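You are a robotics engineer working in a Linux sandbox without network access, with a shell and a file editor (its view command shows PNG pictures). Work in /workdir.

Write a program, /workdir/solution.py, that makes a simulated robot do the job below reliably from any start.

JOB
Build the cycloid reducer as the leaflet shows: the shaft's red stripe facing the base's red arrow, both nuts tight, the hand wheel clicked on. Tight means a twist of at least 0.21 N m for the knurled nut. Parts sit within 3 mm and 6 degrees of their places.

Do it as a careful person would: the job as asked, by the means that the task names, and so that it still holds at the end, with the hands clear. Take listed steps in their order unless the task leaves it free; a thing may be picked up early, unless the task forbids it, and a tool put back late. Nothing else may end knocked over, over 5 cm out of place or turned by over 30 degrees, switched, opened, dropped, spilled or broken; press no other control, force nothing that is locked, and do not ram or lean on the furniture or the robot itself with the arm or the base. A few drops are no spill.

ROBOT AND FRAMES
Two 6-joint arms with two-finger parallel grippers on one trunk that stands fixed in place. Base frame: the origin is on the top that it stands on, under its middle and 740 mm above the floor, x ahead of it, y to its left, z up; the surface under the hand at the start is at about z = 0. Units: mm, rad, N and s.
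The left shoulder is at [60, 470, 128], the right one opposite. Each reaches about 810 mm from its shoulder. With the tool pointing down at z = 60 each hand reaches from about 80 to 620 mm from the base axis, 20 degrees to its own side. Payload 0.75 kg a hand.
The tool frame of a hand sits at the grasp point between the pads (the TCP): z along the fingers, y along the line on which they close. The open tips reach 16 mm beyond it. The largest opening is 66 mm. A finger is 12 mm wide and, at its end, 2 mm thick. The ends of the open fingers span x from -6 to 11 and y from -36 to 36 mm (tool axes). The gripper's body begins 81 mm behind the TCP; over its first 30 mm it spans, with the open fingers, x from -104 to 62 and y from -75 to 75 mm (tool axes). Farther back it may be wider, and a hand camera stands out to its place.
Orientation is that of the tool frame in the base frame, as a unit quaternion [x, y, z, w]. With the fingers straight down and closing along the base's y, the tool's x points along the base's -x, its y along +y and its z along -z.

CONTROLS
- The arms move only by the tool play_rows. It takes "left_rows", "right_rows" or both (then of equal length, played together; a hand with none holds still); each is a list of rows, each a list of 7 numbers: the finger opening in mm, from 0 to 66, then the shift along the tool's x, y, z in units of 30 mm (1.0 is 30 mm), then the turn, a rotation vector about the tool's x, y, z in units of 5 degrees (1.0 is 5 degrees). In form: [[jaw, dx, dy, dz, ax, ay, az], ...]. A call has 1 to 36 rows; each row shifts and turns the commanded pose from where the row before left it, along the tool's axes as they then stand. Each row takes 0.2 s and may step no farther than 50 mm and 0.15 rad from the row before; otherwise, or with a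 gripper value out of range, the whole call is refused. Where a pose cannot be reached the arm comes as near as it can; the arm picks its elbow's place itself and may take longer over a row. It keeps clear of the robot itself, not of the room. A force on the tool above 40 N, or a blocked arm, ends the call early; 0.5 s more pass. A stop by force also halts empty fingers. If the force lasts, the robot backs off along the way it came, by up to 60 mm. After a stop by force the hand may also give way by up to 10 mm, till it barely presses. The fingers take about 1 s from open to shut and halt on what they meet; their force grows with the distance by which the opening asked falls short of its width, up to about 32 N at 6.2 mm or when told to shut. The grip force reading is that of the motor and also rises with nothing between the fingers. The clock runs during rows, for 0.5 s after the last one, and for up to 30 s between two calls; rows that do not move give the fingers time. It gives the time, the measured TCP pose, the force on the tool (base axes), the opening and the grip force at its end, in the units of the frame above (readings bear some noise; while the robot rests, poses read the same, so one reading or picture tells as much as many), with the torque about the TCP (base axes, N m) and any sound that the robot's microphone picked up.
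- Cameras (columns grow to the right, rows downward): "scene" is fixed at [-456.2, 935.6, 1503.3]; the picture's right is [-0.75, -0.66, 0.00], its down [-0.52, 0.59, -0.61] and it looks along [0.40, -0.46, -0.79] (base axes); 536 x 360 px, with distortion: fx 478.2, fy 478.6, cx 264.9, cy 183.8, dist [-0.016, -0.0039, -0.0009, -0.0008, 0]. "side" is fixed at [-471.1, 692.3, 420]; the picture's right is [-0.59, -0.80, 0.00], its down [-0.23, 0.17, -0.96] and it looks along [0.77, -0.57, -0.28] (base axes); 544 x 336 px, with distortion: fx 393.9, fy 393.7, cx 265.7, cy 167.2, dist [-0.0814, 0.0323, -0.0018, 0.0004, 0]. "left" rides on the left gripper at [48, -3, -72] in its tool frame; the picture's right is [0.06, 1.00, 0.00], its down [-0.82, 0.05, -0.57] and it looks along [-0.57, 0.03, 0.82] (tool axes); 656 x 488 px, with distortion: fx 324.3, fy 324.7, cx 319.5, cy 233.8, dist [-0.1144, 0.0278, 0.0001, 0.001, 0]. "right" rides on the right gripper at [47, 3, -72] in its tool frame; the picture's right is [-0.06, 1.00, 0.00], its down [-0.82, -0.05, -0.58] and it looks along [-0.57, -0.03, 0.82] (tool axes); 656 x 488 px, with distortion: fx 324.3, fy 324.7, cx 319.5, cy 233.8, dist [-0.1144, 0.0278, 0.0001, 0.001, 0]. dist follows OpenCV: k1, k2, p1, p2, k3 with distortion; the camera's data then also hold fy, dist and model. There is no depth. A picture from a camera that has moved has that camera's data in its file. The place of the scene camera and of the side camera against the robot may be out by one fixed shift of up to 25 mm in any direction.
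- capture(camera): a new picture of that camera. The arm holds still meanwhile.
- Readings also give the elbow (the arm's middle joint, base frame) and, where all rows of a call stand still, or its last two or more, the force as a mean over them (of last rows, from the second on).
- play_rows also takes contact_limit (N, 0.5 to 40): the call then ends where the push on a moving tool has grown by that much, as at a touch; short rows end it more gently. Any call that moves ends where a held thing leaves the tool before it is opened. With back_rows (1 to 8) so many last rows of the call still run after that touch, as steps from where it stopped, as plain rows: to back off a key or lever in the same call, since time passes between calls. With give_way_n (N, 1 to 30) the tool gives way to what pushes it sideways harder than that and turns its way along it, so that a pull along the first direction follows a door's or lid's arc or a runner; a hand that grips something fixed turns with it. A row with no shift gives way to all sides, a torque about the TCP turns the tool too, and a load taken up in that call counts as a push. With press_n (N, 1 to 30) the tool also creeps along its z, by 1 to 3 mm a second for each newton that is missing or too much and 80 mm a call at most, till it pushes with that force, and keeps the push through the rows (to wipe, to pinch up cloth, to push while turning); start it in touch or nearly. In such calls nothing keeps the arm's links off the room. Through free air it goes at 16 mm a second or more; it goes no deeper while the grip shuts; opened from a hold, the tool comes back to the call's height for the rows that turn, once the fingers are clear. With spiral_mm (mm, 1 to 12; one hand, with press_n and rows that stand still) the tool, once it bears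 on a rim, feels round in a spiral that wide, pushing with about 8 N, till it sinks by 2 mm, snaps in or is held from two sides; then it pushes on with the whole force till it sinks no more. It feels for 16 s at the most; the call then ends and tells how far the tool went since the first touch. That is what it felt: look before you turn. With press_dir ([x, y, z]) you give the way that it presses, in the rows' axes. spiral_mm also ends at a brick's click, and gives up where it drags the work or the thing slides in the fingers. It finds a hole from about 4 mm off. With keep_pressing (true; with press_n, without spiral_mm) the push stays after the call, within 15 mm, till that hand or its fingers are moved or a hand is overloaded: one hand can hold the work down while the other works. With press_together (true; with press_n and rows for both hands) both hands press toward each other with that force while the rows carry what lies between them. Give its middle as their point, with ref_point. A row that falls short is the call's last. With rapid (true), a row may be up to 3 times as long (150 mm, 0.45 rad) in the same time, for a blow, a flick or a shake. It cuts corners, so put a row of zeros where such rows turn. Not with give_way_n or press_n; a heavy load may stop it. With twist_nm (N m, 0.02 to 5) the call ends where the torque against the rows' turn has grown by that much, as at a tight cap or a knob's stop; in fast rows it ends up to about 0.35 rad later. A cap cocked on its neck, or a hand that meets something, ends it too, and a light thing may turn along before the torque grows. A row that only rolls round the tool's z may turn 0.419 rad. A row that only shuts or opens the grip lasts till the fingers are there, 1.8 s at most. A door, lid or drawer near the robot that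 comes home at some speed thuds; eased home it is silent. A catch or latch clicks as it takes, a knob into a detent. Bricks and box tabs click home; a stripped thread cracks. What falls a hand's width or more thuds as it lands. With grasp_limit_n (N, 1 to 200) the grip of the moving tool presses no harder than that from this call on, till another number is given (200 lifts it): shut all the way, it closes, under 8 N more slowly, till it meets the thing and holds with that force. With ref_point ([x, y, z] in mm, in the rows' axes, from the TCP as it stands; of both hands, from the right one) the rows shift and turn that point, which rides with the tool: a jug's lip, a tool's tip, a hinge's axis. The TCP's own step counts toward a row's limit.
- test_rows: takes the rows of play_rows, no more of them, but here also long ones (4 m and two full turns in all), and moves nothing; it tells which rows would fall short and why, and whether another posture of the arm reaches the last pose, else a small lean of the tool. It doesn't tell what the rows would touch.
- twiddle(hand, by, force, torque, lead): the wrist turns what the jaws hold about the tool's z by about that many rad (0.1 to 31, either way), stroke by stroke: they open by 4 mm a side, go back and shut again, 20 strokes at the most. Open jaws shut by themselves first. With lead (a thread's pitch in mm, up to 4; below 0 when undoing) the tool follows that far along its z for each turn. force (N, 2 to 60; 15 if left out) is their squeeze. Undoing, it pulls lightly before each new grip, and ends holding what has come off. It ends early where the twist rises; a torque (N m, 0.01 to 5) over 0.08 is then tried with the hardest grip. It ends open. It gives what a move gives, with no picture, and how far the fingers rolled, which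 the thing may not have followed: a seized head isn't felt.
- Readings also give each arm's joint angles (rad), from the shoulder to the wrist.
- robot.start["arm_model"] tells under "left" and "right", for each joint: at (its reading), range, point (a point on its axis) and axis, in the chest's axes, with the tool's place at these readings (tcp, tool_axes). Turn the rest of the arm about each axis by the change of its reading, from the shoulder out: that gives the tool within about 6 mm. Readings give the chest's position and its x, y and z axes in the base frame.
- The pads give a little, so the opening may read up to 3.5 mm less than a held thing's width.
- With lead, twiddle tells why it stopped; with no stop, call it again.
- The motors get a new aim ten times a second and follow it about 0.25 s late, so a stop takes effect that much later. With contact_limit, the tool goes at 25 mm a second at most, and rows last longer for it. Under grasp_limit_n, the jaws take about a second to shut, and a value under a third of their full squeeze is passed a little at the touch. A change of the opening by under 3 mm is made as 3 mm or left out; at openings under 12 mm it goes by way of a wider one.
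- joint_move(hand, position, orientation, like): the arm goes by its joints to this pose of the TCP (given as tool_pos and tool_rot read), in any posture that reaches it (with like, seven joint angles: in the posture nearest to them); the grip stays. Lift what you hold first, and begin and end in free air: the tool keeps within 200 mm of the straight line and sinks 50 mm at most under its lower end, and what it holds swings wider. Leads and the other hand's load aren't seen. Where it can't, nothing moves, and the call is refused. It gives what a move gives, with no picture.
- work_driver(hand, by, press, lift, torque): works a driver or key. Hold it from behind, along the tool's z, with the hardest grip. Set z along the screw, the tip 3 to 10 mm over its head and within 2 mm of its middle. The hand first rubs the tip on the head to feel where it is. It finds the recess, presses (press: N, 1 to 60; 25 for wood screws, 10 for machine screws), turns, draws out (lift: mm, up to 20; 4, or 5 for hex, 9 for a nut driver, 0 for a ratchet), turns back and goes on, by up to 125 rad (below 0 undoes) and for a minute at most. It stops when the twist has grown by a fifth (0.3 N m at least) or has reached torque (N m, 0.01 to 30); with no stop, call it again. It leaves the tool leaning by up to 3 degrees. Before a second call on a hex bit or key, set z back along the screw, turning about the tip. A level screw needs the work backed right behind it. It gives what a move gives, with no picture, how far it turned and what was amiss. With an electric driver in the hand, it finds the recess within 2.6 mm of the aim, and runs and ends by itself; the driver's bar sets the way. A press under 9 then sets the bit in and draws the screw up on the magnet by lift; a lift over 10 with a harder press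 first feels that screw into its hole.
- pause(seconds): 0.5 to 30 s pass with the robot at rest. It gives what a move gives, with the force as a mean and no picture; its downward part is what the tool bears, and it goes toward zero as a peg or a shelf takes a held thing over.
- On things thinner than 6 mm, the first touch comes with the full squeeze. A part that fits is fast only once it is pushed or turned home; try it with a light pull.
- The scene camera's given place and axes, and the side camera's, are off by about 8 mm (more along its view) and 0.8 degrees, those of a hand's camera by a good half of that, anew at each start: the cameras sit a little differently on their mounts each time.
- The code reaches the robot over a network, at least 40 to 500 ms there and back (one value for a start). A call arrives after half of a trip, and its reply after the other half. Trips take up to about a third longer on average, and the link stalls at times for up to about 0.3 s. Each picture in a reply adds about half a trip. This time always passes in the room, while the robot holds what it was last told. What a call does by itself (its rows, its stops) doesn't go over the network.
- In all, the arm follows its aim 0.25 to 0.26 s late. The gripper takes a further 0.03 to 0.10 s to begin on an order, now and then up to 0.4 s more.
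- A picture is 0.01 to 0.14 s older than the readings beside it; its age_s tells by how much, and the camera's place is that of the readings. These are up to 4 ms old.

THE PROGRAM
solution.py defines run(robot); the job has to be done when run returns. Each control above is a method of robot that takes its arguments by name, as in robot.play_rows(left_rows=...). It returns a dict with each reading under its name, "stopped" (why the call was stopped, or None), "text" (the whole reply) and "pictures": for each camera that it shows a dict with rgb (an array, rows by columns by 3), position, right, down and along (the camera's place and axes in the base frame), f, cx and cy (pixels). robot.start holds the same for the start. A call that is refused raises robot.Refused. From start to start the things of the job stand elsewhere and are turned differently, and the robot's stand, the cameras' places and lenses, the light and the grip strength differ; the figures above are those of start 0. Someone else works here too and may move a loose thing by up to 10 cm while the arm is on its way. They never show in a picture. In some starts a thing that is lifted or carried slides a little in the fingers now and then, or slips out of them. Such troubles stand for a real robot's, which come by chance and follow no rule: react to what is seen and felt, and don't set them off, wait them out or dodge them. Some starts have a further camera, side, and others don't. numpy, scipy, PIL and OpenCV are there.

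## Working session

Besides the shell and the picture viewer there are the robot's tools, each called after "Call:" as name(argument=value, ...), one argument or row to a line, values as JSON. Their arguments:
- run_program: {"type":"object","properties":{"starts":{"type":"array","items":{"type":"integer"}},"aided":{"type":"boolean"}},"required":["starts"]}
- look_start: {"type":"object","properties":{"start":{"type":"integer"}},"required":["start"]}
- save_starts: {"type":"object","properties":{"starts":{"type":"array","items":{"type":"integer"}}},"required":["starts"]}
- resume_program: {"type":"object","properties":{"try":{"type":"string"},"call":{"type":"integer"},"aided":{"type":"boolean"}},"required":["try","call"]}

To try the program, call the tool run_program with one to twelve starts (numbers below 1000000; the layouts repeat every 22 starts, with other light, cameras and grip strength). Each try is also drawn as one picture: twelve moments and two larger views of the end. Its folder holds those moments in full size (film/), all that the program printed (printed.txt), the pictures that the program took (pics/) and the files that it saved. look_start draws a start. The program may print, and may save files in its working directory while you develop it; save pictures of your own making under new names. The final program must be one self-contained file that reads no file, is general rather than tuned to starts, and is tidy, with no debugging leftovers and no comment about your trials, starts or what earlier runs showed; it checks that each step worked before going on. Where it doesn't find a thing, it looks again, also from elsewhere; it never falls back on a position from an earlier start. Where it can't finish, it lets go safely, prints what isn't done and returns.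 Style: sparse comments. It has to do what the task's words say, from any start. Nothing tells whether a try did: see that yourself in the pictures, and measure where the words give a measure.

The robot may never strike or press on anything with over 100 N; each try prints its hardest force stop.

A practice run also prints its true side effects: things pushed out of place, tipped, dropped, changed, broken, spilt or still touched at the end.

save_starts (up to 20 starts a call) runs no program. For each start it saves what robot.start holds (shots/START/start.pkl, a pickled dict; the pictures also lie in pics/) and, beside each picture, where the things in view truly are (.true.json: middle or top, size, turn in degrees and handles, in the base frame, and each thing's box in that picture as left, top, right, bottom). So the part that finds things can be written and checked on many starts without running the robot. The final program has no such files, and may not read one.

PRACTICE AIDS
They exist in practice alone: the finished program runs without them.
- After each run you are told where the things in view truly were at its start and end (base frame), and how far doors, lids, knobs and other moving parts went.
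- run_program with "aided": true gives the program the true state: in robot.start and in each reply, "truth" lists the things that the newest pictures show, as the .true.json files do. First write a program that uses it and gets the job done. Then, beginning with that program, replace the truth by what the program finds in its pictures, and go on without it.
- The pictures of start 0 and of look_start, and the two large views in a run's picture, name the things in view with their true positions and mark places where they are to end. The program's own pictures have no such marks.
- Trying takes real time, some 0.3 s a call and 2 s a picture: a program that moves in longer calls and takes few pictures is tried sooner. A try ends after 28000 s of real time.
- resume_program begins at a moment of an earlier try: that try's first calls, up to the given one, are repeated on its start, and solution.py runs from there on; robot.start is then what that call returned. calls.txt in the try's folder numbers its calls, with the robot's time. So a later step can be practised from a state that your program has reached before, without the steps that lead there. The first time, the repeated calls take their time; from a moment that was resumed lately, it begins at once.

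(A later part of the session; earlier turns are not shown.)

```bash
cd /workdir && ls src dev tmp | head -120 && wc -l src/* && cat src/80_job.py
```

```text
dev:
__pycache__
basem.py
build.py
core.py
dry.py
evfind.py
kin1.py
lib0.py
mkresume.sh
mksurv.py
mont.py
sub.py
vis0.py

src:
00_geom.py
10_vision.py
20_parts.py
30_arm.py
40_find.py
41_spot.py
50_plan.py
60_cell.py
70_hold.py
80_job.py

tmp:
__pycache__
a.py
a1.py
a10.py
a11.py
a12.py
a13.py
a14.py
a15.py
a16.py
a17.py
a18.py
a19.py
a2.py
a20.py
a21.py
a22.py
a23.py
a24.py
a25.py
a26.py
a27.py
a28.py
a29.py
a3.py
a30.py
a4.py
a5.py
a6.py
a7.py
a8.py
a9.py
all.py
b.py
basefits.pkl
basefits2.pkl
c.py
cal9.pkl
cover.py
d.py
d0.txt
d1.txt
d2.txt
dbg10.py
dbg8.py
driver.py
drops.py
dry.txt
e.py
e1.py
e10.py
e11.py
e2.py
e3.py
e4.py
e5.py
e6.py
e7.py
e8.py
e9.py
ev.py
f.py
final.py
fr.pkl
fr.py
fr2.py
fr3.py
g.py
guard.py
guardD.pkl
h.py
i.py
j.py
k.py
l.py
m.png
m2.png
mounts.pkl
n.py
o.py
o1.txt
o2.txt
o8.txt
p.py
rep.py
resume.py
route8.p
sight44.pkl
sight49.pkl
sight52.pkl
sight57.pkl
sight61.pkl
  101 src/00_geom.py
  252 src/10_vision.py
  137 src/20_parts.py
  267 src/30_arm.py
  104 src/40_find.py
  192 src/41_spot.py
  218 src/50_plan.py
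  209 src/60_cell.py
  260 src/70_hold.py
  294 src/80_job.py
 2034 total

# ---------------------------------------------------------------- the job

class Job(Cell):
    def __init__(self, robot):
        super().__init__(robot)
        self.steps, self.hold, self.last_seen, self.undone = seats(), None, {}, []
        self.mishaps = (Trouble, robot.Refused, ValueError)

    def close_on(self, arm, goal, kind, over, width=None):
        width, above = width or kind.width, shifted(goal, z=over + 6)
        arm.glide(above, 12, min(OPEN, width + 14))
        arm.settle(above, within=2.5, height=5, tries=2)
        if not arm.glide(goal):
            raise Trouble(f"the fingers were stopped on their way to the {kind.name}")
        arm.settle(goal)
        arm.grip(0)
        note("  miss", untwist(inv(goal) @ arm.pose), "gap", arm.gap, "force", arm.reply[arm.name + "_grip_force"])
        if not width - 5 < arm.gap < width + 2:
            arm.release(min(OPEN, width + 14), over + 10)
            raise Trouble(f"the {kind.name} was missed")

    def find_again(self, part, view):
        """Updates a part's pose from a near picture; False if it isn't there."""
        kind = part.kind
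        spots = [] if part.astray else spot_parts(view, [kind], part.at)
        upright = max((s.merit for s in spots), default=0) > 0.62
        spots += [] if upright else self.strays(view, kind, part)
        spot = max((s for s in spots if norm(s.at - part.at) < 22), key=lambda s: s.merit, default=None)
        if spot is None:
            return False
        note("pick", kind.name, view.arm.name, "off", spot.at - part.at, "merit", spot.merit, "lean", spot.lean, "z", spot.pose[2, 3])
        spread = (3, 3, 1.2, 0, 0, 5 if kind.symmetry else 0)
        standing = levelled(spot.pose, kind.level * (spot.pose[2, 3] > 6))
        part.pose = spot.pose if spot.astray else view.fit(kind.shape, standing, spread, (4, 3, 2, 2)).pose
        return True

    def confirm(self, part, view):
        if not self.find_again(part, view):
            self.loose.remove(part)
            self.last_seen[part.kind] = self.last_seen.get(part.kind, part.at) if part.astray else part.at
            self.refuted.append(part.at)
            raise Trouble(f"the {part.kind.name} is not where it was")

    def take(self, part, arm, grasp, over):
        along, width = gripped(part.kind, part.pose, grasp)
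        self.close_on(arm, grasp, part.kind, over, width)
        held = inv(arm.pose) @ part.pose
        held[1, 3] -= apply(held, (0, 0, along))[1]
        self.loose.remove(part)
        if part.kind is BAR and part.pose[2, 3] > 6 and all(p.kind is not REST for p in self.loose):
            self.loose.append(Part(REST, levelled(part.pose)))
        self.hold = Hold(self, arm, part, held)

    def pick(self, part, move):
        """Takes a part; False if it stands so differently that the move has to be planned anew."""
        arm, kind, planned, checked = move.arm, part.kind, part.pose, part.checked
        part.tried.append((arm, downward(move.yaw, move.tilt)))
        above = shifted(grasp_pose(kind, part.pose[:3, 3], move.yaw, move.tilt), z=kind.height - kind.grip + 30)
        out_of_sight = (kind.height + 30) * math.sin(move.tilt) + min(kind.radius, 46) - 32
        further = shifted(above, *polar(-max(0, out_of_sight), move.yaw))
        self.travel(arm, further if pose_cost(arm, further, hand_points(OPEN), self.obstacles(), 0) < 20 else above, OPEN)
        self.confirm(part, self.look(arm))
        part.checked = True
        turned = wrap(heading(part.pose) - heading(planned), 2 * math.pi / kind.symmetry) if kind.symmetry else 0
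        note("  move", np.degrees([move.yaw, move.tilt]), move.cost)
        if part.astray or not checked and (norm(part.at - planned[:2, 3]) > 8 or abs(turned) > 0.3):
            note("REPLAN")
            part.tried.pop()
            return False
        self.take(part, arm, grasp_pose(kind, part.pose[:3, 3], move.yaw + turned * (kind is BAR), move.tilt), kind.height - kind.grip)
        return True

    def make_room(self, stray):
        """Moves a part that stands close by a fallen one out of the way; False if there is none to move."""
        gaps = {part: clearance(apply(stray.pose, stray.kind.hull), part.columns())
                for part in self.loose if part.kind.width and not part.astray}
        for part in sorted(gaps, key=gaps.get):
            if gaps[part] < 25:
                arm = self.nearer_arm(part.at)
                place = self.roomy_places(arm, part, part.at)[0]
                move = Planner(self).direct(part, place, 20, TILTS, 2 * (part.kind is BAR), [arm])
                if move.cost < NEVER:
                    if self.pick(part, move):
                        self.set_down(place)
                    return True
        return False

    def rescue(self, part):
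        """Takes a part that has fallen and puts it on a free place of the table."""
        if part.tried and part.tried[-1][0] is None and self.make_room(part):
            return
        self.confirm(part, self.look_at(self.nearer_arm(part.at), part.at, 150, (0, 1.3, -1.3)[len(part.tried) % 3]))
        if part.astray:
            part.tried.append((None, None))
            arm, grasp, *_ = Planner(self).rescue(part, self.arms)
            self.travel(arm, shifted(grasp, z=45), OPEN)
            self.find_again(part, self.look(arm))
            arm, grasp, part.pose, place, rest = Planner(self).rescue(part, [arm])
            part.tried[-1] = (arm, grasp[:3, :3])
            if norm(rotvec(grasp[:3, :3].T @ arm.pose[:3, :3])) > 0.4:
                self.travel(arm, shifted(grasp, z=45))
            self.take(part, arm, grasp, 25)
            self.hold.rest = rest
            self.set_down(place)

    def set_down(self, place=None):
        """Puts the held part on the table: at the place, or on a free one near the hand."""
        hold, arm, planned = self.hold, self.hold.arm, place is not None
        symmetry = 2 * (hold.kind is BAR or planned and hold.rest[2, 2] < 0.9)
        if not planned:
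            places = self.roomy_places(arm, Part(hold.kind, levelled(hold.pose)), hold.pose[:2, 3])[9 * hold.set_downs::4][:3]
            place = min(places, key=lambda p: max(10, hold.best_turn(p, 20, symmetry)[1]))
        hold.set_downs += 1
        goal = place @ frame(R=rz(hold.best_turn(place, 20, symmetry)[0])) @ hold.rest
        self.travel(arm, shifted(goal @ inv(hold.held), z=14), load=hold.load)
        if hold.gone():
            raise Trouble(f"the {hold.kind.name} slipped out of the fingers")
        if hold.span == hold.kind.width:
            hold.sight_part(self.look(arm))
        arm.glide(shifted(goal @ inv(hold.held), z=1), 3)
        arm.press(2, 5)
        note("  set down", untwist(inv(goal) @ hold.pose), arm.reply[arm.name + "_force"])
        self.loose.append(Part(hold.kind, shifted(goal, *(hold.pose - goal)[:2, 3])))
        self.loose[-1].tried = [] if planned else hold.part.tried
        hold.release(12)
        self.hold = None

    def shaft_error(self, arm):
        """From a picture: the angle by which the stripe is off the arrow, and where the shaft's foot is."""
        view = self.look(arm)
        base = view.search(self.shape, self.base, (3, 3, 2, 1, 1, 1), nearby(4), 0.55, (8, 5, 3, 2, 2))
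        seat = base.pose @ self.steps[1][0].pose
        fit = view.search(SHAFT_END, seat, (1.5, 1.5, 1, 0, 0, 30), nearby(1.5), 0.8, (8, 5, 3, 2, 2))
        if fit.score < 0.8:
            fits = [view.fit(SHAFT_END, fit.pose @ frame(R=rz(a)), (1.5, 1.5, 1, 0, 0, 20), (5, 3, 2, 2)) for a in YAWS]
            fit = max(fits, key=lambda f: f.score)
        error = wrap(heading(fit.pose) - heading(seat))
        note("  shaft", math.degrees(error), fit.x, round(fit.score, 2), fit.count, "base", round(base.score, 2))
        if base.score < 0.35 or fit.score < 0.6 or fit.count < 30:
            return None, None
        return error, fit.pose[:3, 3]

    def view_shaft(self):
        arm = self.nearer_arm(self.base[:2, 3])
        for roll in (0, 1.5, -1.5):
            yaw = azimuth(self.base[:2, 3] - arm.shoulder[:2]) + roll
            self.travel(arm, frame((*self.base[:2, 3], SHAFT_TOP + 42), downward(yaw)), OPEN)
            error, foot = self.shaft_error(arm)
            if error is not None:
                return arm, error, foot
            self.find_base_again(arm)
        raise Trouble("the shaft's pointer can't be seen")

    def true_shaft(self, within):
        """Turns the shaft by its end till the stripe faces the arrow."""
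        for _ in range(6):
            arm, error, foot = self.view_shaft()
            if abs(error) < math.radians(within):
                return
            foot, hull, obstacles = foot + (0, 0, 13), hand_points(26), self.obstacles()

            def cost(yaw, tilt, turn):
                return 20 * abs(tilt) + 30 * abs(turn + error) + max(
                    pose_cost(arm, grasp_pose(SHAFT, foot, yaw + t * turn, tilt), hull, obstacles, 25) for t in (0, 0.25, 0.5, 0.75, 1))

            yaw, tilt, turn = min(itertools.product(YAWS, TILTS[:5], {-error, np.clip(-error, -1, 1)}), key=lambda c: cost(*c))
            if cost(yaw, tilt, turn) >= NEVER:
                raise Trouble("the shaft's end is out of reach")
            self.travel(arm, shifted(grasp_pose(SHAFT, foot, yaw, tilt), z=35), OPEN)
            again = self.shaft_error(arm)[1]
            foot = foot if again is None else again + (0, 0, 13)
            self.close_on(arm, grasp_pose(SHAFT, foot, yaw, tilt), SHAFT, 13)
            about = frame(-foot) @ arm.pose
            poses = [frame(foot, rz(a)) @ about for a in np.linspace(0, turn, 3 + int(abs(turn) / 0.1))[1:]]
            arm.follow(poses)
            arm.settle(poses[-1], within=3, height=3, yaw=0.7, tries=2)
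            arm.release(24, 25)
        raise Trouble("the shaft's stripe does not stay at the arrow")

    def choose(self, free):
        """The next part, its seat and the move; with a place on the table if it must be set down on its way."""
        planner = Planner(self)
        parts = [part for part in self.loose if part.kind is free[0].kind]
        moves = [[planner.to_seat(part, seat) for seat in free] for part in parts]
        costs = np.array([[min(move.cost, RELAY) for move in row] for row in moves])
        i, j = min(zip(*linear_sum_assignment(costs)), key=lambda pair: costs[pair])
        part, seat, move = parts[i], free[j], moves[i][j]
        if move.cost > RELAY:
            cost, detour, goal = planner.relay(part, seat)
            note("relay", cost, move.cost, goal is not None and goal[:2, 3])
            if cost + 10 < move.cost:
                return part, seat, detour, goal
        if move.cost >= NEVER:
            self.fixed[:, 2] -= 2.5  # the next try gets by with less margin
            raise Trouble(f"there is no way to bring the {part.kind.name} to its place")
        return part, seat, move, None

    def step(self, free):
        """Brings one part to one of the free seats, or at least nearer to it."""
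        kind = free[0].kind
        if kind in self.last_seen:
            at = self.last_seen[kind]
            self.search([kind], [at, at, *(at + polar(140, a) for a in (0, 2.1, 4.2))])
        if self.lacking(kind) == len(free):
            self.search([kind], EVERYWHERE)
        if self.lacking(kind) == len(free):
            raise Trouble(f"no {kind.name} was found")
        for part in self.loose:
            if part.kind is kind and part.astray:
                return self.rescue(part)
        if kind is WHEEL:
            self.true_shaft(2.5)
        elif kind is ROLLER and len(free) == kind.count or kind is DISC:
            self.true_shaft(4)
        part, seat, move, stop = self.choose(free)
        if not self.pick(part, move):
            return
        if stop is not None:
            return self.set_down(stop)
        if not self.hold.install(seat):
            self.undone.append(f"the {kind.name} is in its place but could not be made fast")
        self.fitted(seat)

    def fitted(self, seat):
        self.hold = None
        self.built.append(seat)
        self.shape = self.shape.plus(seat.kind.shape, seat.pose)

    def free_hands(self):
        """After a mishap: what is still held goes back on the table."""
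        hold = self.hold
        if hold is None:
            return
        if hold.gone():
            self.last_seen[hold.kind], self.hold = hold.pose[:2, 3], None
            pose = hold.landed()
            if pose is None:
                return
            if (inv(hold.base) @ pose)[2, 3] < hold.seat.z + 2 and hold.kind not in (NUT, WHEEL):
                return self.fitted(hold.seat)
            self.close_on(hold.arm, pose @ inv(hold.held), hold.kind, 25)
            self.hold = hold
        if hold.seated is not None and norm(hold.foot()[:2]) < 15:
            hold.arm.glide(shifted(hold.arm.pose, z=max(0, SHAFT_TOP + 8 - hold.foot()[2])))
        self.set_down()

    def open_seats(self):
        """The seats that the current step of the leaflet still has to fill."""
        return next(filter(None, ([seat for seat in step if seat not in self.built] for step in self.steps)), [])

    def assemble(self):
        mishaps, done = [], 0
        while self.open_seats():
            try:
                if not self.surveyed:
                    self.survey()
                elif self.hold:
                    self.free_hands()
                else:
                    self.step(self.open_seats())
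                mishaps.append(None)
            except self.mishaps as trouble:
                note("TROUBLE", trouble)
                mishaps.append(str(trouble))
                if mishaps.count(str(trouble)) > 5:
                    raise
                print(f"Trying again: {trouble}.")
            if len(self.built) > done:
                mishaps, done = [], len(self.built)
            elif len(mishaps) > 30:
                raise Trouble(f"the {self.open_seats()[0].kind.name} could not be brought to its place")
            dump_job(self)

    def withdraw(self):
        """Sets down what is held and takes both hands clear."""
        for action in (self.free_hands, *(lambda arm=arm: self.park(arm) for arm in self.arms)):
            for _ in range(3):
                try:
                    action()
                    break
                except self.mishaps as trouble:
                    print(f"While withdrawing: {trouble}.")


def run(robot):
    job = Job(robot)
    try:
        job.assemble()
    except job.mishaps as trouble:
        left = [step[0].kind.name for step in job.steps if any(seat not in job.built for seat in step)]
        job.undone += [str(trouble), f"not fitted: {', '.join(left)}"]
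    job.withdraw()
    print(f"Not finished: {'; '.join(job.undone)}." if job.undone else "The reducer is built: nuts tight, wheel clicked on.")
```

```bash
cd /workdir && cat src/60_cell.py
```

```text
# ---------------------------------------------------------------- the workplace

# Where the left hand looks over the table from: x, y, yaw and tilt. The right hand's are mirrored.
SURVEY = [(270, 130, -90, -25), (170, 260, -100, -20), (370, 280, -80, -25), (300, 500, -90, -25), (300, 430, 60, -25)]
EVERYWHERE = [np.array([x, y], float) for x in (360, 90) for y in range(-560, 561, 160)]
GREYS = (BEARING, SHAFT, BUSH, BAR, NUT, STAND, REST)
ARM_FOOT = [(102, 12), (101, 128), (97, 190), (70, 400)]
PLATE_COLUMNS = [(x, y, 14, 0, 13) for x in range(-88, 89, 16) for y in range(-66, 55, 15)] + [(0, 0, 21, 0, 19)]


class Cell:
    """The arms, what stands on the table, and the ways between."""

    def __init__(self, robot):
        self.robot = robot
        self.arms = [Arm(robot, "left"), Arm(robot, "right")]
        self.base, self.shape, self.sightings, self.leaflet = None, bare_base(), [], None
        self.loose, self.built, self.refuted, self.looks, self.surveyed = [], [], [], 0, False
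        self.fixed = np.vstack([POLE, *((*arm.shoulder[:2], *column) for arm in self.arms for column in ARM_FOOT)])

    def obstacles(self, without=None):
        """Columns for all that stands on the table, apart from one part and what it rests on."""
        ignored = REST if without is not None and without.kind is BAR else None
        rows = [self.fixed, *(part.columns() for part in self.loose if part is not without and part.kind is not ignored)]
        if self.base is not None:
            rows.append(columns(np.vstack([self.shape.solids, PLATE_COLUMNS]), self.base))
        return np.vstack(rows)

    def free_places(self, part):
        """Places on the table, and the room that a part would have round it at each."""
        obstacles = self.obstacles(part if part.kind is not BAR else None)
        places = np.array(list(itertools.product(range(100, 461, 20), range(-500, 501, 20))), float)
        return places, np.min([(norm(places[:, None] + own[:2] - part.at - obstacles[:, :2], axis=2) - obstacles[:, 2]).min(1) - own[2]
                               for own in part.columns()], axis=0)

    def roomy_places(self, arm, part, near):
        """Poses on the table to put an upright part down in, the best first."""
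        places, room = self.free_places(part)
        far = norm(places - arm.shoulder[:2], axis=1)
        merit = np.minimum(room, 45) - 0.05 * norm(places - near, axis=1) - np.maximum(abs(far - 400) - 110, 0)
        return [frame((*at, 0), part.pose[:3, :3]) for at in places[np.argsort(-merit)]]

    @staticmethod
    def sidesteps(arm, T):
        """Steps that may come before a swing: none, away from the arm's own foot or the pole, or to a short radius."""
        from_pole, from_foot = T[:2, 3], T[:2, 3] - arm.shoulder[:2]
        to_radius = from_foot * (265 / norm(from_foot) - 1)
        away = to_radius if norm(from_foot) < 265 else from_pole * max(0, 240 / norm(from_pole) - 1)
        return np.zeros(2), away, to_radius

    def route(self, arm, goal, jaw, load):
        """The poses up, and those across and down to the goal, no higher than the obstacles call for."""
        obstacles, start = self.obstacles(), arm.pose
        hull = np.vstack([hand_points(gap) for gap in {arm.jaw, jaw}] + ([] if load is None else [load]))

        def room(poses):
            return min(clearance(apply(T, hull), obstacles) for T in poses)

        def straight(A, B, step=30):
            return [arm.eased(T) for T in between(A, B, step)] if norm(A[:3, 3] - B[:3, 3]) > 1 else []

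        best = (-math.inf,)
        for height, step in sorted(itertools.product(range(65, 270, 15), range(3)), key=lambda c: c[0] + 50 * c[1]):
            A, B = (shifted(T, z=max(0, height - apply(T, hull)[:, 2].min())) for T in (start, goal))
            A2, B2 = (shifted(T, *self.sidesteps(arm, T)[step]) for T in (A, B))
            across = straight(A, A2) + arm.arc(A2, B2) + straight(B2, B)
            spare = room(across) - max(min(18, room([A, B]) - 2), 8 if height < 110 else 1)
            if spare > best[0] + 1 or spare > 0:
                best = (spare, A, across, B)
            if spare > 0:
                break
        _, A, across, B = best
        up = straight(start, A, 20)
        return up + up[-1:], across + straight(B, goal, 20)

    def go(self, arm, goal, jaw=None, load=None):
        up, onward = self.route(arm, goal, arm.jaw if jaw is None else jaw, load)
        if not arm.follow(up + onward, jaw, jaw_after=len(up)):
            note("STOP", arm.reply["text"])
            raise Trouble(f"the {arm.name} arm was stopped on its way: {arm.reply['stopped'] or 'out of reach'}")

    def park(self, arm):
        if arm.pose[1, 3] * arm.side < 480 or arm.pose[2, 3] < 200:
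            self.go(arm, frame((*(arm.shoulder[:2] + polar(250, 0.3 * arm.side)), 240), downward(0.3 * arm.side)), OPEN)

    def travel(self, arm, goal, jaw=None, load=None):
        self.park(self.arms[1 - self.arms.index(arm)])
        self.go(arm, arm.eased(goal), jaw, load)

    def look(self, arm):
        view = arm.look()
        if arm.gap > 60 and len(arm.mount_fits) < 7:
            arm.check_mount(view)
        return view.hide_fingers()

    def nearer_arm(self, at):
        return min(self.arms, key=lambda arm: norm(at - arm.shoulder[:2]))

    def look_at(self, arm, at, height=250, roll=0.0, jaw=OPEN, load=None):
        """A picture of a place on the table from above."""
        way = at - arm.shoulder[:2]
        waist = arm.side * np.clip(arm.side * azimuth(way), -1.25, 0.6)
        stand = arm.shoulder[:2] + polar(np.clip(norm(way), 250, 430), waist)
        stand[0] = min(stand[0], 400)
        R = tipped(at - stand, math.atan2(norm(at - stand), height + 80)) @ downward(waist + roll, -0.3)
        self.travel(arm, frame((*stand, height), R), jaw, load)
        return self.look(arm)

    def survey(self):
        views = []
        for arm in self.arms:
            for x, y, yaw, tilt in SURVEY:
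                self.travel(arm, frame((x, y * arm.side, 280), downward(*np.radians([yaw * arm.side, tilt]))), OPEN)
                views.append(self.look(arm))
                self.note_base(views[-1])
            views += self.study_base(arm)
        for at in itertools.product((260, 400, 120), (0, 180, -180)):
            if self.base is None:
                self.note_base(self.look_at(self.nearer_arm(at), np.array(at), 280))
        if self.base is None:
            raise Trouble("the base was not found")
        views += [view for arm in self.arms for view in self.study_base(arm)]
        self.leaflet = find_leaflet(views)
        self.fixed = np.vstack([self.fixed, self.leaflet[:, [0, 1, 2, 4]]])
        self.take_stock([spot for view in views for spot in spot_parts(view, KINDS)])
        self.surveyed = True
        self.search(KINDS[:-1], EVERYWHERE)

    def note_base(self, view):
        fit = find_base(view, self.shape)
        if fit:
            self.sightings.append(Sighting(view, fit))
            self.base = calibrate(self.arms, self.sightings)

    def study_base(self, arm):
        """Near pictures of the base, till two have served to calibrate this arm."""
        views = []
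        for roll, back in ((0, 70), (1.2, 40), (-1.2, 40), (0.6, 90)):
            if self.base is None or arm.near_sightings == 2:
                break
            yaw = azimuth(self.base[:2, 3] - arm.shoulder[:2]) + roll * arm.side
            self.travel(arm, frame((*(self.base[:2, 3] - polar(back, yaw)), 170), downward(yaw)), OPEN)
            view = self.look(arm)
            views.append(view)
            rough = view.search(self.shape, self.base, (8, 8, 8, 2, 2, 2), nearby(5), 0.7)
            if rough.score > 0.6:
                fits = [view.fit(self.shape, rough.pose @ frame(R=rz(a)), (9, 9, 9, 3, 3, 3), (3, 2, 2)) for a in (0, math.pi)]
                self.sightings.append(Sighting(view, max(fits, key=lambda f: f.score)))
                self.base = calibrate(self.arms, self.sightings)
                arm.near_sightings += 1
            else:
                self.note_base(view)
        return views

    def find_base_again(self, arm, load=None):
        for roll in (0, 1.2, -1.2):
            fit = find_base(self.look_at(arm, self.base[:2, 3], 250, roll, None, load), self.shape)
            if fit:
                note("base again", untwist(inv(self.base) @ fit.pose), fit.score)
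                flipped = abs(wrap(heading(fit.pose) - heading(self.base))) > 2.4
                self.base = levelled(fit.pose) @ frame(R=rz(math.pi * flipped))
                return
        raise Trouble("the base is not where it was")

    def lacking(self, kind):
        return kind.count - sum(thing.kind is kind for thing in self.loose + self.built)

    def is_free(self, at, without=None):
        taken = self.obstacles(without)
        return -130 < at[0] < 640 and abs(at[1]) < 720 and (norm(taken[:, :2] - at, axis=1) > taken[:, 2] + 5).all()

    def take_stock(self, spots):
        for spot in sorted(spots, key=lambda s: -s.merit):
            if spot.merit > 0.55 and self.lacking(spot.kind) > 0 and self.is_free(spot.at, spot):
                self.loose.append(spot)
                note("found", spot.kind.name, spot.at, spot.merit, "lean", spot.lean)

    def strays(self, view, kind, expected=None):
        """Parts of this kind in any pose, on the table or on other things, apart from the ones known."""
        taken = self.obstacles(expected)
        taken = taken[taken[:, 2] > 12]

        def levels(at):
            level = taken[norm(taken[:, :2] - at, axis=1) < taken[:, 2] - 2, 3].max(initial=0.5) - 0.5
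            doubted = expected is None and sum(norm(at - place) < 20 for place in self.refuted) > 1
            return [level] * int(level < 50 and not doubted and -130 < at[0] < 640 and abs(at[1]) < 720)

        known = [(p.kind, p.pose) for p in self.loose if p is not expected] + [(s.kind, self.base @ s.pose) for s in self.built]
        known += [(REST, levelled(pose)) for other, pose in known if other is BAR and 6 < pose[2, 3] < 18]
        for other, pose in known:
            if other.colour == kind.colour or other in GREYS and kind in GREYS:
                view.hide(other.shape.solids, pose)
        if kind in GREYS:
            view.hide(bare_base().solids, self.base)
        view.hide(self.leaflet, frame())
        view.plate = view.silhouette(np.array(PLATE_COLUMNS) + (0, 0, 3, 0, 0), self.base) > 0
        return sorted(spot_strays(view, kind, levels, expected and expected.at), key=lambda s: -s.merit)

    def search(self, kinds, places):
        """Looks at one place after another, each time from another side, while parts of these kinds are missing."""
        for at in places:
            if any(self.lacking(kind) for kind in kinds):
                self.looks += 1
                view = self.look_at(self.nearer_arm(at), at, roll=(1.3, 0, -1.3)[self.looks % 3])
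                self.take_stock(spot_parts(view, [kind for kind in kinds if self.lacking(kind)]))
                if len(kinds) == 1 and self.lacking(kinds[0]):
                    self.loose += self.strays(view, kinds[0])[:1]
                    note("stray?", self.loose[-1].kind.name, self.loose[-1].at, self.loose[-1].merit, "lean", self.loose[-1].lean)
```

```bash
cd /workdir && cat src/50_plan.py
```

```text
# ---------------------------------------------------------------- planning

PAD = 12.0
SHAFT_TOP = 104.0
TILTS = np.radians([0, 10, -10, 20, -20, 30, -30, 40, -40])
YAWS = np.radians(np.arange(0, 360, 15))
RELAY = 25.0
NEVER = 1000.0
POLE = np.array([(0, 0, 50, 50), (0, 0, 40, 95), (-12, 0, 28, 140), (-35, 0, 28, 400), (-70, 0, 28, 600)], float)


def hand_points(gap):
    """Points on the gripper's hull, in the tool frame."""
    points = []
    for z in (16, 11, 4, -5, -18, -33, -49, -65, -81):
        back = 16 - z
        for x in np.linspace(-4 - 0.31 * back, 10 + 0.19 * back, 3 + back // 25):
            for y in np.linspace(min(0.1 * back, 5), 2.5 + 0.43 * back, 2 + back // 30):
                points += [(x, gap / 2 + y, z), (x, -gap / 2 - y, z)]
    points += itertools.product((-32, -11, 11, 32), range(-75, 76, 15), (-81,))
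    points += itertools.product((-104, -86, -68, -50), (-30, -10, 10, 30), (-81, -125))
    points += itertools.product((36, 49, 62), (-16, 0, 16), (-58, -86))
    points += itertools.product((-35, 0, 35), (-40, 40), (-120, -160, -200))
    return np.array(points, float)


def clearance(X, obstacles):
    near = obstacles[norm(obstacles[:, :2] - X[:, :2].mean(0), axis=1) < obstacles[:, 2] + 200]
    beside = np.hypot(X[:, :1] - near[:, 0], X[:, 1:2] - near[:, 1]) - near[:, 2]
    above = X[:, 2:] - near[:, 3]
    return np.where((beside > 0) & (above > 0), np.hypot(beside, above), np.maximum(beside, above)).min(initial=60)


def grasp_pose(kind, foot, yaw, tilt):
    """The tool's pose round an upright part."""
    R = downward(yaw, tilt)
    at = foot + (0, 0, kind.grip + 16 - PAD + 6 * abs(math.sin(tilt)))
    return frame(at - R @ (0 if kind is NUT else 3, 0, PAD), R)


def gripped(kind, pose, axes):
    """Where along its axis, and over what width, fingers with these axes close on a part: round it or on its ends."""
    return (kind.height / 2, kind.height) if abs(axes[:3, 1] @ pose[:3, 2]) > 0.7 else (kind.grip, kind.width)


def stray_grasp(kind, pose, yaw, tilt):
    """The tool's pose round a part that lies anyhow."""
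    R = downward(yaw, tilt)
    along, width = gripped(kind, pose, R)
    at = apply(pose, (0, 0, max(along + 4, 0.62 * kind.height) if width == kind.width else along))
    floor = max(0, apply(pose, kind.hull)[:, 2].min())
    return frame((*at[:2], max(at[2], floor + 7 + 3 * abs(tilt))) - R @ (3, 0, PAD), R)


def pose_cost(arm, T, hull, obstacles, rise):
    """How awkward a tool pose is that must be reached from `rise` above."""
    X = apply(T, hull)
    over_table = (X[:, 2] + np.where(hull[:, 2] > 0, 5, -2)).min()
    slack = min(arm.slack(T), arm.slack(shifted(T, z=rise)))
    if over_table < 0.5 or slack < 0:
        return NEVER
    q = arm.joints(T)
    room = min(clearance(X, obstacles), over_table)
    if room < 0.5:
        return NEVER
    stretch = max(0, 0.75 - arm.joints(shifted(T, z=rise))[2])
    limits = 15 * stretch + 300 * max(0, 0.04 - slack) + 4 * max(0, abs(q[5]) - 2.6)
    read = arm.fk(q)  # the robot guards its pole by the pose that it reads
    room = min(room, clearance(apply(read, hull), POLE) + 3, clearance(apply(read, [(0, 0, -arm.links[2])]), POLE) - 35)
    return max(0, 9 - room) ** 2 / 4 + limits + 0.3 * abs(q[5]) + abs(q[3])


class Seat:
    """Where a part belongs, in the base's frame. Coming down, its foot passes `top` and may catch at each of `gates`."""

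    def __init__(self, kind, at, z, gates, top=None, turn=0.0):
        self.kind, self.pose, self.z = kind, frame((*at, z), rz(turn)), z
        self.gates, self.top = gates, top or gates[0]


def seats():
    """The leaflet's steps in their order."""
    return [[Seat(BEARING, (0, 0), 14, [19.5])],
            [Seat(SHAFT, (0, 0), 16, [32])],
            [Seat(ROLLER, at, 32, [49.5]) for at in PINS],
            [Seat(BUSH, CAM, 35, [59.5], SHAFT_TOP)],
            [Seat(DISC, CAM, 35, [59, 50], SHAFT_TOP, -math.pi / 2)],
            [Seat(TUBE, at, 14, [88]) for at in STUDS],
            [Seat(BAR, (0, 0), 62, [88], SHAFT_TOP)],
            [Seat(GUIDE, (0, 0), 62, [SHAFT_TOP, 72])],
            [Seat(NUT, at, 72, [88]) for at in STUDS],
            [Seat(WHEEL, (0, 0), 90, [SHAFT_TOP])]]


class Move:
    """One way to carry a part: the arm, and the tool's yaw and tilt where it takes the part."""

    def __init__(self, cost=NEVER, arm=None, yaw=0.0, tilt=0.0):
        self.cost, self.arm, self.yaw, self.tilt = cost, arm, yaw, tilt


class Planner:
    """Weighs grasps against the obstacles as they stand now."""

    def __init__(self, job):
        self.job, self.known = job, {}

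    def cost(self, arm, kind, foot, yaw, tilt, rise, without=None, opening=14):
        key = (arm, kind, *foot, round(wrap(yaw), 2), tilt, rise, without)
            if (kind, opening) not in self.known:
                self.known[kind, opening] = hand_points(kind.width + opening)
            if without not in self.known:
                self.known[without] = self.job.obstacles(without)
            self.known[key] = pose_cost(arm, grasp_pose(kind, foot, yaw, tilt), self.known[kind, opening],
                                        self.known[without], rise)

    def picks(self, arm, part, tilt):
        yaws = heading(part.pose) + np.array([0, math.pi]) if part.kind is BAR else YAWS
        for yaw in yaws:
            cost = self.cost(arm, part.kind, part.pose[:3, 3], yaw, tilt, part.kind.height - part.kind.grip + 8, part)
            if cost < NEVER:
                yield cost + 20 * abs(tilt) + part.failures(arm, downward(yaw, tilt)), yaw

    def put(self, arm, part, goal, rise, yaw, tilt, symmetry):
        """The least cost of setting down a part that was taken at this yaw."""
        yaws = YAWS
        if symmetry:
            yaws = yaw - heading(part.pose) + heading(goal) + 2 * math.pi / symmetry * np.arange(symmetry)
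        return min(self.cost(arm, part.kind, goal[:3, 3], y, tilt, rise, part, 6) for y in yaws)

    def direct(self, part, goal, rise, tilts, symmetry, arms=None):
        best = Move()
        for tilt, arm in itertools.product(tilts, arms or self.job.arms):
            if best.cost < 20 * abs(tilt):
                break
            for cost, yaw in sorted(self.picks(arm, part, tilt)):
                if cost > best.cost:
                    break
                cost += self.put(arm, part, goal, rise, yaw, tilt, symmetry)
                if cost < best.cost:
                    best = Move(cost, arm, yaw, tilt)
                if not symmetry:
                    break
        return best

    def to_seat(self, part, seat):
        goal, rise = self.job.base @ seat.pose, seat.top + 12 - seat.z
        tilts = {NUT: TILTS[:1], BAR: TILTS[:7], SHAFT: TILTS[:7]}.get(part.kind, TILTS[:5])
        best = self.direct(part, goal, rise, tilts, part.kind.symmetry)
        if part.kind is SHAFT and best.cost > 8:
            unturned = self.direct(part, goal, rise, tilts, 0)
            best = unturned if unturned.cost + 5 < best.cost else best
        return best

    def relay(self, part, seat):
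        """A move to a free place on the table from which the part can go straight to its seat."""
        places, room = self.job.free_places(part)
        far = np.max([norm(places - arm.shoulder[:2], axis=1) for arm in self.job.arms], axis=0)
        merit = np.minimum(room, 45) - 0.25 * np.maximum(far - 520, 0) - 0.02 * norm(places - part.at, axis=1)
        best = (NEVER, None, None)
        for place in places[np.argsort(-merit)][room[np.argsort(-merit)] > 15][:40:2]:
            goal = frame((*place, 0), part.pose[:3, :3])
            move = self.direct(part, goal, 20, TILTS, 2 * (part.kind is BAR))
            if move.cost < best[0]:
                home, part.pose = part.pose, goal
                total = move.cost + self.to_seat(part, seat).cost
                part.pose = home
                best = min(best, (total, move, goal), key=lambda b: b[0])
            if best[0] < 12:
                break
        return best

    @staticmethod
    def stray_grasps(part):
        """The ways to take a fallen part: its pose as taken, the tool's, the poses to put it down in and their costs."""
        kind, tilts = part.kind, np.radians(sorted(range(-55, 56, 5), key=abs))
        poses = [part.pose] + [part.pose @ frame((0, 0, kind.height), ry(math.pi))] * (kind.leans is EITHER_END)
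        along = azimuth(part.pose[:2, 0 if kind is BAR else 2]) + np.array([0, math.pi])
        yaws = YAWS[::2] if kind is not BAR and abs(part.pose[2, 2]) > 0.96 else along
        sides = np.radians((100, -100) if kind is SHAFT else (90, -90) if kind.leans else ())
        for pose, yaw in itertools.product(poses, yaws):
            axes = rz(-yaw) @ pose[:3, :3]
            rests = [(frame(), 0)] + [(kind.laid(ry(lean - math.atan2(axes[0, 2], axes[2, 2])) @ axes),
                                      100 + 50 * (part.lean < 120)) for lean in sides]
            yield from ((pose, stray_grasp(kind, pose, yaw, tilt), rests) for tilt in tilts)
        if abs(part.lean - 90) < 20 and kind.height < 50:
            axes = rz(-along[0]) @ part.pose[:3, :3]
            rests = [(kind.laid(ry(math.radians(90 - part.lean)) @ axes), max(20, 130 - 50 * len(part.tried)))]
            for yaw, tilt in itertools.product(along + math.pi / 2, tilts):
                yield part.pose, stray_grasp(kind, part.pose, yaw, tilt), rests

    def rescue(self, part, arms):
        """How to stand a stray part on the table, or else to lay it across the arm's reach, where that can be done.

        Gives the arm, the grasp, the part's pose as grasped, and the place and pose to put it down in.
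        """
        kind, best, vain = part.kind, (NEVER, None), min(3, sum(arm is None for arm, _ in part.tried) - 1)
        obstacles = self.job.obstacles(part) - (0, 0, 1.5 * vain, vain)  # with each vain try the fingers may come nearer
        hulls = {width: hand_points(width + 12) for width in (kind.width, kind.height)}
        for arm in arms:
            places = self.job.roomy_places(arm, Part(kind, levelled(part.pose)), part.at)[:12:4]
            for pose, grasp, rests in self.stray_grasps(part):
                hull = hulls[gripped(kind, pose, grasp)[1]]
                cost = pose_cost(arm, grasp, hull, obstacles, 35) + part.failures(arm, grasp[:3, :3])
                for (rest, extra), place in itertools.product(rests, places):
                    if cost + extra < best[0] - 3:
                        if extra:
                            place = frame(place[:3, 3], rz(azimuth(place[:3, 3] - arm.shoulder) + math.pi / 2))
                        turns, tool = (0, math.pi) if kind is BAR or extra else YAWS, rest @ inv(pose) @ grasp
                        put = min(pose_cost(arm, place @ frame(R=rz(a)) @ tool, hull, obstacles, 20) for a in turns)
                        best = min(best, (cost + extra + put, (arm, grasp, pose, place, rest)), key=lambda b: b[0])
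        note("rescue", round(best[0], 1), part.lean, part.at, best[1] and gripped(kind, best[1][2], best[1][1]), best[1] and best[1][4][2, 2])
        if best[1] is None:
            raise Trouble(f"the {kind.name} can't be taken where it lies")
        return best[1]
```

```bash
cd /workdir && cat src/70_hold.py; cat dev/sub.py
```

```text
# ---------------------------------------------------------------- a part in the hand

HOVER = 5.5
TIGHT = 0.35


class Hold:
    """A part between the fingers.

    `held` is its pose in the tool's frame, `rest` the one it would be put on the table in, and `base` is the base's
    pose as this hand last saw it.
    """

    def __init__(self, cell, arm, part, held):
        self.cell, self.arm, self.part, self.kind, self.held = cell, arm, part, part.kind, held
        self.base, self.seat, self.seated, self.rest = cell.base, None, None, frame()
        self.width, self.snaps, self.set_downs = arm.gap, arm.snaps, 0
        self.span = gripped(part.kind, held, np.eye(3))[1]

    @property
    def pose(self):
        return self.arm.pose @ self.held

    @property
    def load(self):
        return apply(self.held, self.kind.hull)

    def gone(self):
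        return self.arm.gap < self.width - 5

    def best_turn(self, goal, rise, symmetry):
        """Of the equal turns of a goal, the one that suits the arm best, and its cost."""
        turns = np.linspace(0, 2 * math.pi, symmetry or 72, endpoint=False)
        hull, obstacles = hand_points(self.span + 6), self.cell.obstacles()
        poses = [shifted(goal, z=3) @ frame(R=rz(a)) @ self.rest @ inv(self.held) for a in turns]
        costs = [pose_cost(self.arm, T, hull, obstacles, rise) + 2 * (self.kind is NUT) * self.arm.joints(T)[5] for T in poses]
        return turns[np.argmin(costs)], min(costs)

    def sight_part(self, view):
        """Finds the part in the fingers, also where it has slid or swung."""
        kind, axis = self.kind, self.held[:3, 2]
        across = np.cross((0, 1, 0), axis) / norm(np.cross((0, 1, 0), axis))
        pads = frame(apply(self.held, (0, 0, kind.grip + 4)), np.c_[across, np.cross(axis, across), axis])
        shape = Posed(kind.shape if axis[2] < -0.8 else kind.whole, inv(pads) @ self.held)
        spin = {SHAFT: 5, DISC: 4, BAR: 0.8}.get(kind, 0)
        fit = view.search(shape, view.tool @ pads, (1.5, 0.6, 1.5, 0.8, 3, spin), nearby(1.5)[:5], 0.75, (8, 5, 3, 2, 2))
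        if fit.score < 0.65:
            slides = sorted(itertools.product(range(-8, 21, 4), range(-18, 19, 6)), key=lambda s: abs(s[0]) + abs(s[1]))
            slid = view.search(shape, view.tool @ pads, (4, 0.6, 10, 0.8, 12, spin),
                               [(0, 0, z, 0, swing, 0) for z, swing in slides], 0.8, (8, 5, 3, 2, 2))
            fit = slid if slid.score > fit.score + 0.12 else fit
        note("  held", fit.x, round(fit.score, 2), fit.count)
        if fit.score > 0.35:
            self.held = inv(view.tool) @ fit.pose @ shape.T
        view.hide(kind.shape.solids, view.tool @ self.held)

    def sight(self):
        """From one picture: the part's pose in the fingers and the base's. False if the base isn't there."""
        if self.gone():
            raise Trouble(f"the {self.kind.name} slipped out of the fingers")
        return self.observe()

    def observe(self):
        view = self.cell.look(self.arm)
        self.sight_part(view)
        fit = view.search(self.cell.shape, self.base, (3, 3, 1, 0.5, 0.5, 1), nearby(4), 0.55, (8, 5, 3, 2, 2))
        note("  base", fit.x, round(fit.score, 2), fit.count)
        if fit.score > 0.35:
            self.base = fit.pose
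        note("  foot", self.foot(), self.arm.reply[self.arm.name + "_force"])
        return fit.score > 0.35

    def tool(self, z, aside=(0, 0), turn=0.0):
        """The tool's pose that has the part's foot at this height over its seat."""
        at = frame((*(self.seated[:2, 3] + aside), z), self.seated[:3, :3] @ rz(turn))
        return self.base @ at @ inv(self.held)

    def foot(self):
        return (inv(self.base) @ self.pose)[:3, 3] - (*self.seated[:2, 3], 0)

    def hover(self, gate, aside=(0, 0), within=0.55):
        """Comes to rest a little above a gate, right over it."""
        arm, point, goal = self.arm, self.held[:3, 3], self.tool(gate, aside)
        arm.glide(arm.true_pose(arm.swung(arm.joints(goal), point, apply(goal, point)[2] + HOVER)), 6)
        arm.settle(goal, point, within, HOVER, 3, 0.3 if self.kind in (DISC, BAR) else 1, 5)

    def line_up(self, seat):
        """Brings the part to just over its first gate."""
        arm, cell = self.arm, self.cell
        for _ in range(3):
            self.base, rise = cell.base, seat.top + 8 - seat.z
            turn, cost = self.best_turn(self.base @ seat.pose, rise, self.kind.symmetry)
            if cost >= NEVER and self.kind is SHAFT:
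                turn, cost = self.best_turn(self.base @ seat.pose, rise, 0)
            if cost >= NEVER:
                raise Trouble(f"the {self.kind.name} can't be put in as it is held")
            self.seat, self.seated = seat, seat.pose @ frame(R=rz(turn))
            on_axis = -seat.pose[:2, 3] * (seat.top > seat.gates[0])
            cell.travel(arm, self.tool(seat.top + 14, on_axis), load=self.load)
            if self.sight():
                break
            cell.find_base_again(arm, self.load)
        else:
            raise Trouble("the base can't be seen from over its seat")
        if norm(untwist(inv(cell.base) @ self.base)[[0, 1, 5]]) > 3:
            cell.base = levelled(self.base)
        if seat.top > seat.gates[0]:
            self.hover(seat.top, on_axis, 1.5)
            arm.glide(self.tool(seat.gates[0] + 9, on_axis))
            self.sight()
        note("  lined up", self.foot(), "cost", round(cost, 1))

    def lower(self, gate, floor):
        """Takes the part down through a gate, till the picture shows it past."""
        for attempt in range(6):
            self.hover(gate)
            self.arm.dip(self.held[:3, 3], self.base[2, 3] + max(gate - 7, floor - 3))
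            self.sight()
            if self.foot()[2] > gate - 3.2 and attempt % 2 == 0:
                note("  BLOCKED at", gate)
                self.arm.press(4, spiral_mm=4)
                note("  spiral", self.arm.reply["text"][-300:])
                self.sight()
            if self.foot()[2] < gate - 3.2:
                return
            note("  STILL BLOCKED at", gate)
            self.arm.glide(shifted(self.arm.pose, z=HOVER))
            self.sight()
        raise Trouble(f"the {self.kind.name} won't go in")

    def release(self, by=7):
        above_tips = apply(self.pose, self.kind.hull)[:, 2].max() - apply(self.arm.pose, (0, 0, 16))[2]
        self.arm.release(min(OPEN, self.span + by), above_tips + 12)

    def put_in(self, seat):
        for push in (2.5, 6):
            if self.foot()[2] > seat.z + 1.2:
                self.arm.glide(self.tool(seat.z - push), 4)
                self.sight()
        if self.foot()[2] > seat.z + 3:
            note("  HIGH")
            self.arm.press(8, spiral_mm=2)
            self.sight()
        if self.foot()[2] > seat.z + 3.5:
            raise Trouble(f"the {self.kind.name} sticks above its seat")
        self.release()
        return True

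    def roll_range(self):
        """The ends of the last joint's free travel from where it stands."""
        arm, hull, rolls = self.arm, hand_points(36), np.arange(-2.75, 2.76, 0.25)
        here = abs(rolls - arm.q[5]).argmin()
        free = [clearance(apply(arm.true_pose(np.r_[arm.q[:5], a]), hull), self.cell.fixed) > 4 or a == rolls[here] for a in rolls]
        stretches = ndimage.label(free)[0]
        return rolls[stretches == stretches[here]][[0, -1]]

    def on_stud(self, height):
        """Takes the nut to be on its stud, wherever the fingers have got to."""
        self.held = inv(self.arm.pose) @ self.base @ frame((*self.seated[:2, 3], height))

    def regrip(self, roll, height):
        """Opens round the nut and rolls back, the fingertips at this height."""
        arm = self.arm

        def centre(within):
            tips = frame(apply(self.base, (*self.seated[:2, 3], height)), downward(heading(arm.pose) + math.pi))
            arm.settle(tips @ frame((0, 0, -16)), within=within, height=within + 1, yaw=5, tries=2)

        arm.grip(36)
        centre(2.5)
        arm.roll(roll, 0.4, 36)
        centre(1.5)

    def tighten(self, end):
        """Turns on by small steps till the twist is reached, fails to come or the fingers slip; gives the twist read."""
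        arm, torques = self.arm, [0]
        while torques[-1] < TIGHT and arm.gap > self.width - 1.5 and arm.q[5] < end and len(torques) < 5 + 40 * max(torques):
            arm.roll((arm.q if arm.lost else arm.aim)[5] + 0.03, 0.1, 0)
            torques.append(arm.torque)
        note("  tighten", torques, arm.gap)
        return max(torques)

    def screw_on(self, seat):
        arm, heights, stop_at = self.arm, [self.foot()[2]], 0.16
        first, last = self.roll_range()
        arm.glide(self.tool(heights[0] - 2))
        while len(heights) < 7 or heights[-7] - heights[-1] > 0.3 * (last - first):
            near = heights[-1] < seat.z + 2.7
            ran = arm.roll(last - 0.25, 0.09 if near else 0.4, 0, twist_nm=stop_at if near else 0.3)
            note("  stroke", ran, arm.q[5], arm.torque, arm.gap, arm.reply.get("heard"))
            self.on_stud(heights[-1] - 1)
            if not self.gone():
                self.observe()
            heights.append(np.clip(self.foot()[2], heights[-1] - 3, heights[-1] + 1))
            if (not ran or arm.torque > 0.15) and heights[-1] < seat.z + 3.5:
                reached = self.tighten(last + 0.1)
                if reached > 0.28:
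                    print(f"A nut is tightened to {reached:.2f} N m.")
                    arm.grip(36)
                    self.release(8)
                    return True
                stop_at = min(stop_at + 0.03, 0.25)
            self.regrip(first, seat.z + 7)
            if heights[-1] > seat.z + 6 and heights[-2] - heights[-1] < 0.4:
                arm.grip(0)
                arm.glide(shifted(arm.pose, z=-3))
        arm.grip(0)
        self.on_stud(heights[-1])
        if heights[-1] > seat.z + 7:
            raise Trouble("the nut's thread does not catch")
        self.release(8)
        return False

    def click_on(self, seat):
        """Presses the wheel down in the fingers; if that makes no snap, presses on its top with the fingertips."""
        arm, snaps = self.arm, self.snaps
        arm.glide(self.tool(self.foot()[2]))
        for force in (10, 20, 30):
            if arm.snaps == snaps and self.tool(seat.z)[2, 3] - arm.pose[2, 3] < 5:
                arm.press(force, 6)
                note("  press", force, arm.reply[arm.name + "_force"], arm.reply.get("heard"), self.foot())
        self.sight()
        self.release()
        if arm.snaps > snaps:
            return True
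        top = frame(apply(self.base, (0, 0, seat.z + WHEEL.height)), arm.pose[:3, :3]) @ frame((0, 0, -16))
        for rows in (0, 5, 8):
            arm.glide(shifted(top, z=8), jaw=0)
            arm.settle(top, above=8, height=4)
            arm.press(30, 10)
            if rows and arm.snaps == snaps:
                arm.shove(rows)
            note("  push", rows, arm.reply[arm.name + "_force"], arm.reply.get("heard"), arm.pose[:3, 3] - top[:3, 3])
            arm.glide(shifted(arm.pose, z=15))
            if arm.snaps > snaps:
                return True
        return False

    def landed(self):
        """Where a part that was lost over its seat has come to rest on its way in; None if it isn't there."""
        if self.seated is None or norm(self.foot()[:2]) > 12:
            return None
        heights = np.arange(0, self.foot()[2] - self.seat.z + 4, 3)
        self.cell.travel(self.arm, self.tool(max(self.foot()[2], self.seat.top) + 30), OPEN)
        view, kind = self.cell.look(self.arm), self.kind
        self.base = view.search(self.cell.shape, self.base, (3, 3, 1, 0.5, 0.5, 1), nearby(4), 0.55, (8, 5, 3, 2, 2)).pose
        fit = view.search(kind.shape, self.base @ self.seated, (1, 1, 30, 2, 2, 8 if kind.symmetry else 0),
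                          [(0, 0, z, 0, 0, 0) for z in heights], 0.85, (5, 3, 2, 2))
        body = (view.silhouette(kind.shape.solids, fit.pose) > 0) & (view.hidden == 0)
        coloured = colour_masks(view)[kind.colour][body].sum() > 0.6 * kind.share * body.sum()
        note("  landed", fit.x, fit.score, coloured)
        return fit.pose if fit.score > 0.5 and fit.x[2] > -3 and coloured else None

    def install(self, seat):
        """Fits the part and lets go; False if it is in place but could not be made fast."""
        self.line_up(seat)
        for gate in seat.gates:
            self.lower(gate, seat.z)
        return {NUT: self.screw_on, WHEEL: self.click_on}.get(self.kind, self.put_in)(seat)
def sub(p,*pairs):
    p=p if p.startswith('/') else '/workdir/src/'+p; s=open(p).read()
    for a,b in pairs:
        assert s.count(a)==1,(p,a,s.count(a))
        s=s.replace(a,b)
    open(p,'w').write(s)
def src(p): return open('/workdir/src/'+p).read()
def span(p,a,b=None):
    s=src(p); i=s.index(a); return s[i:s.index(b,i)] if b else s[i:]
```

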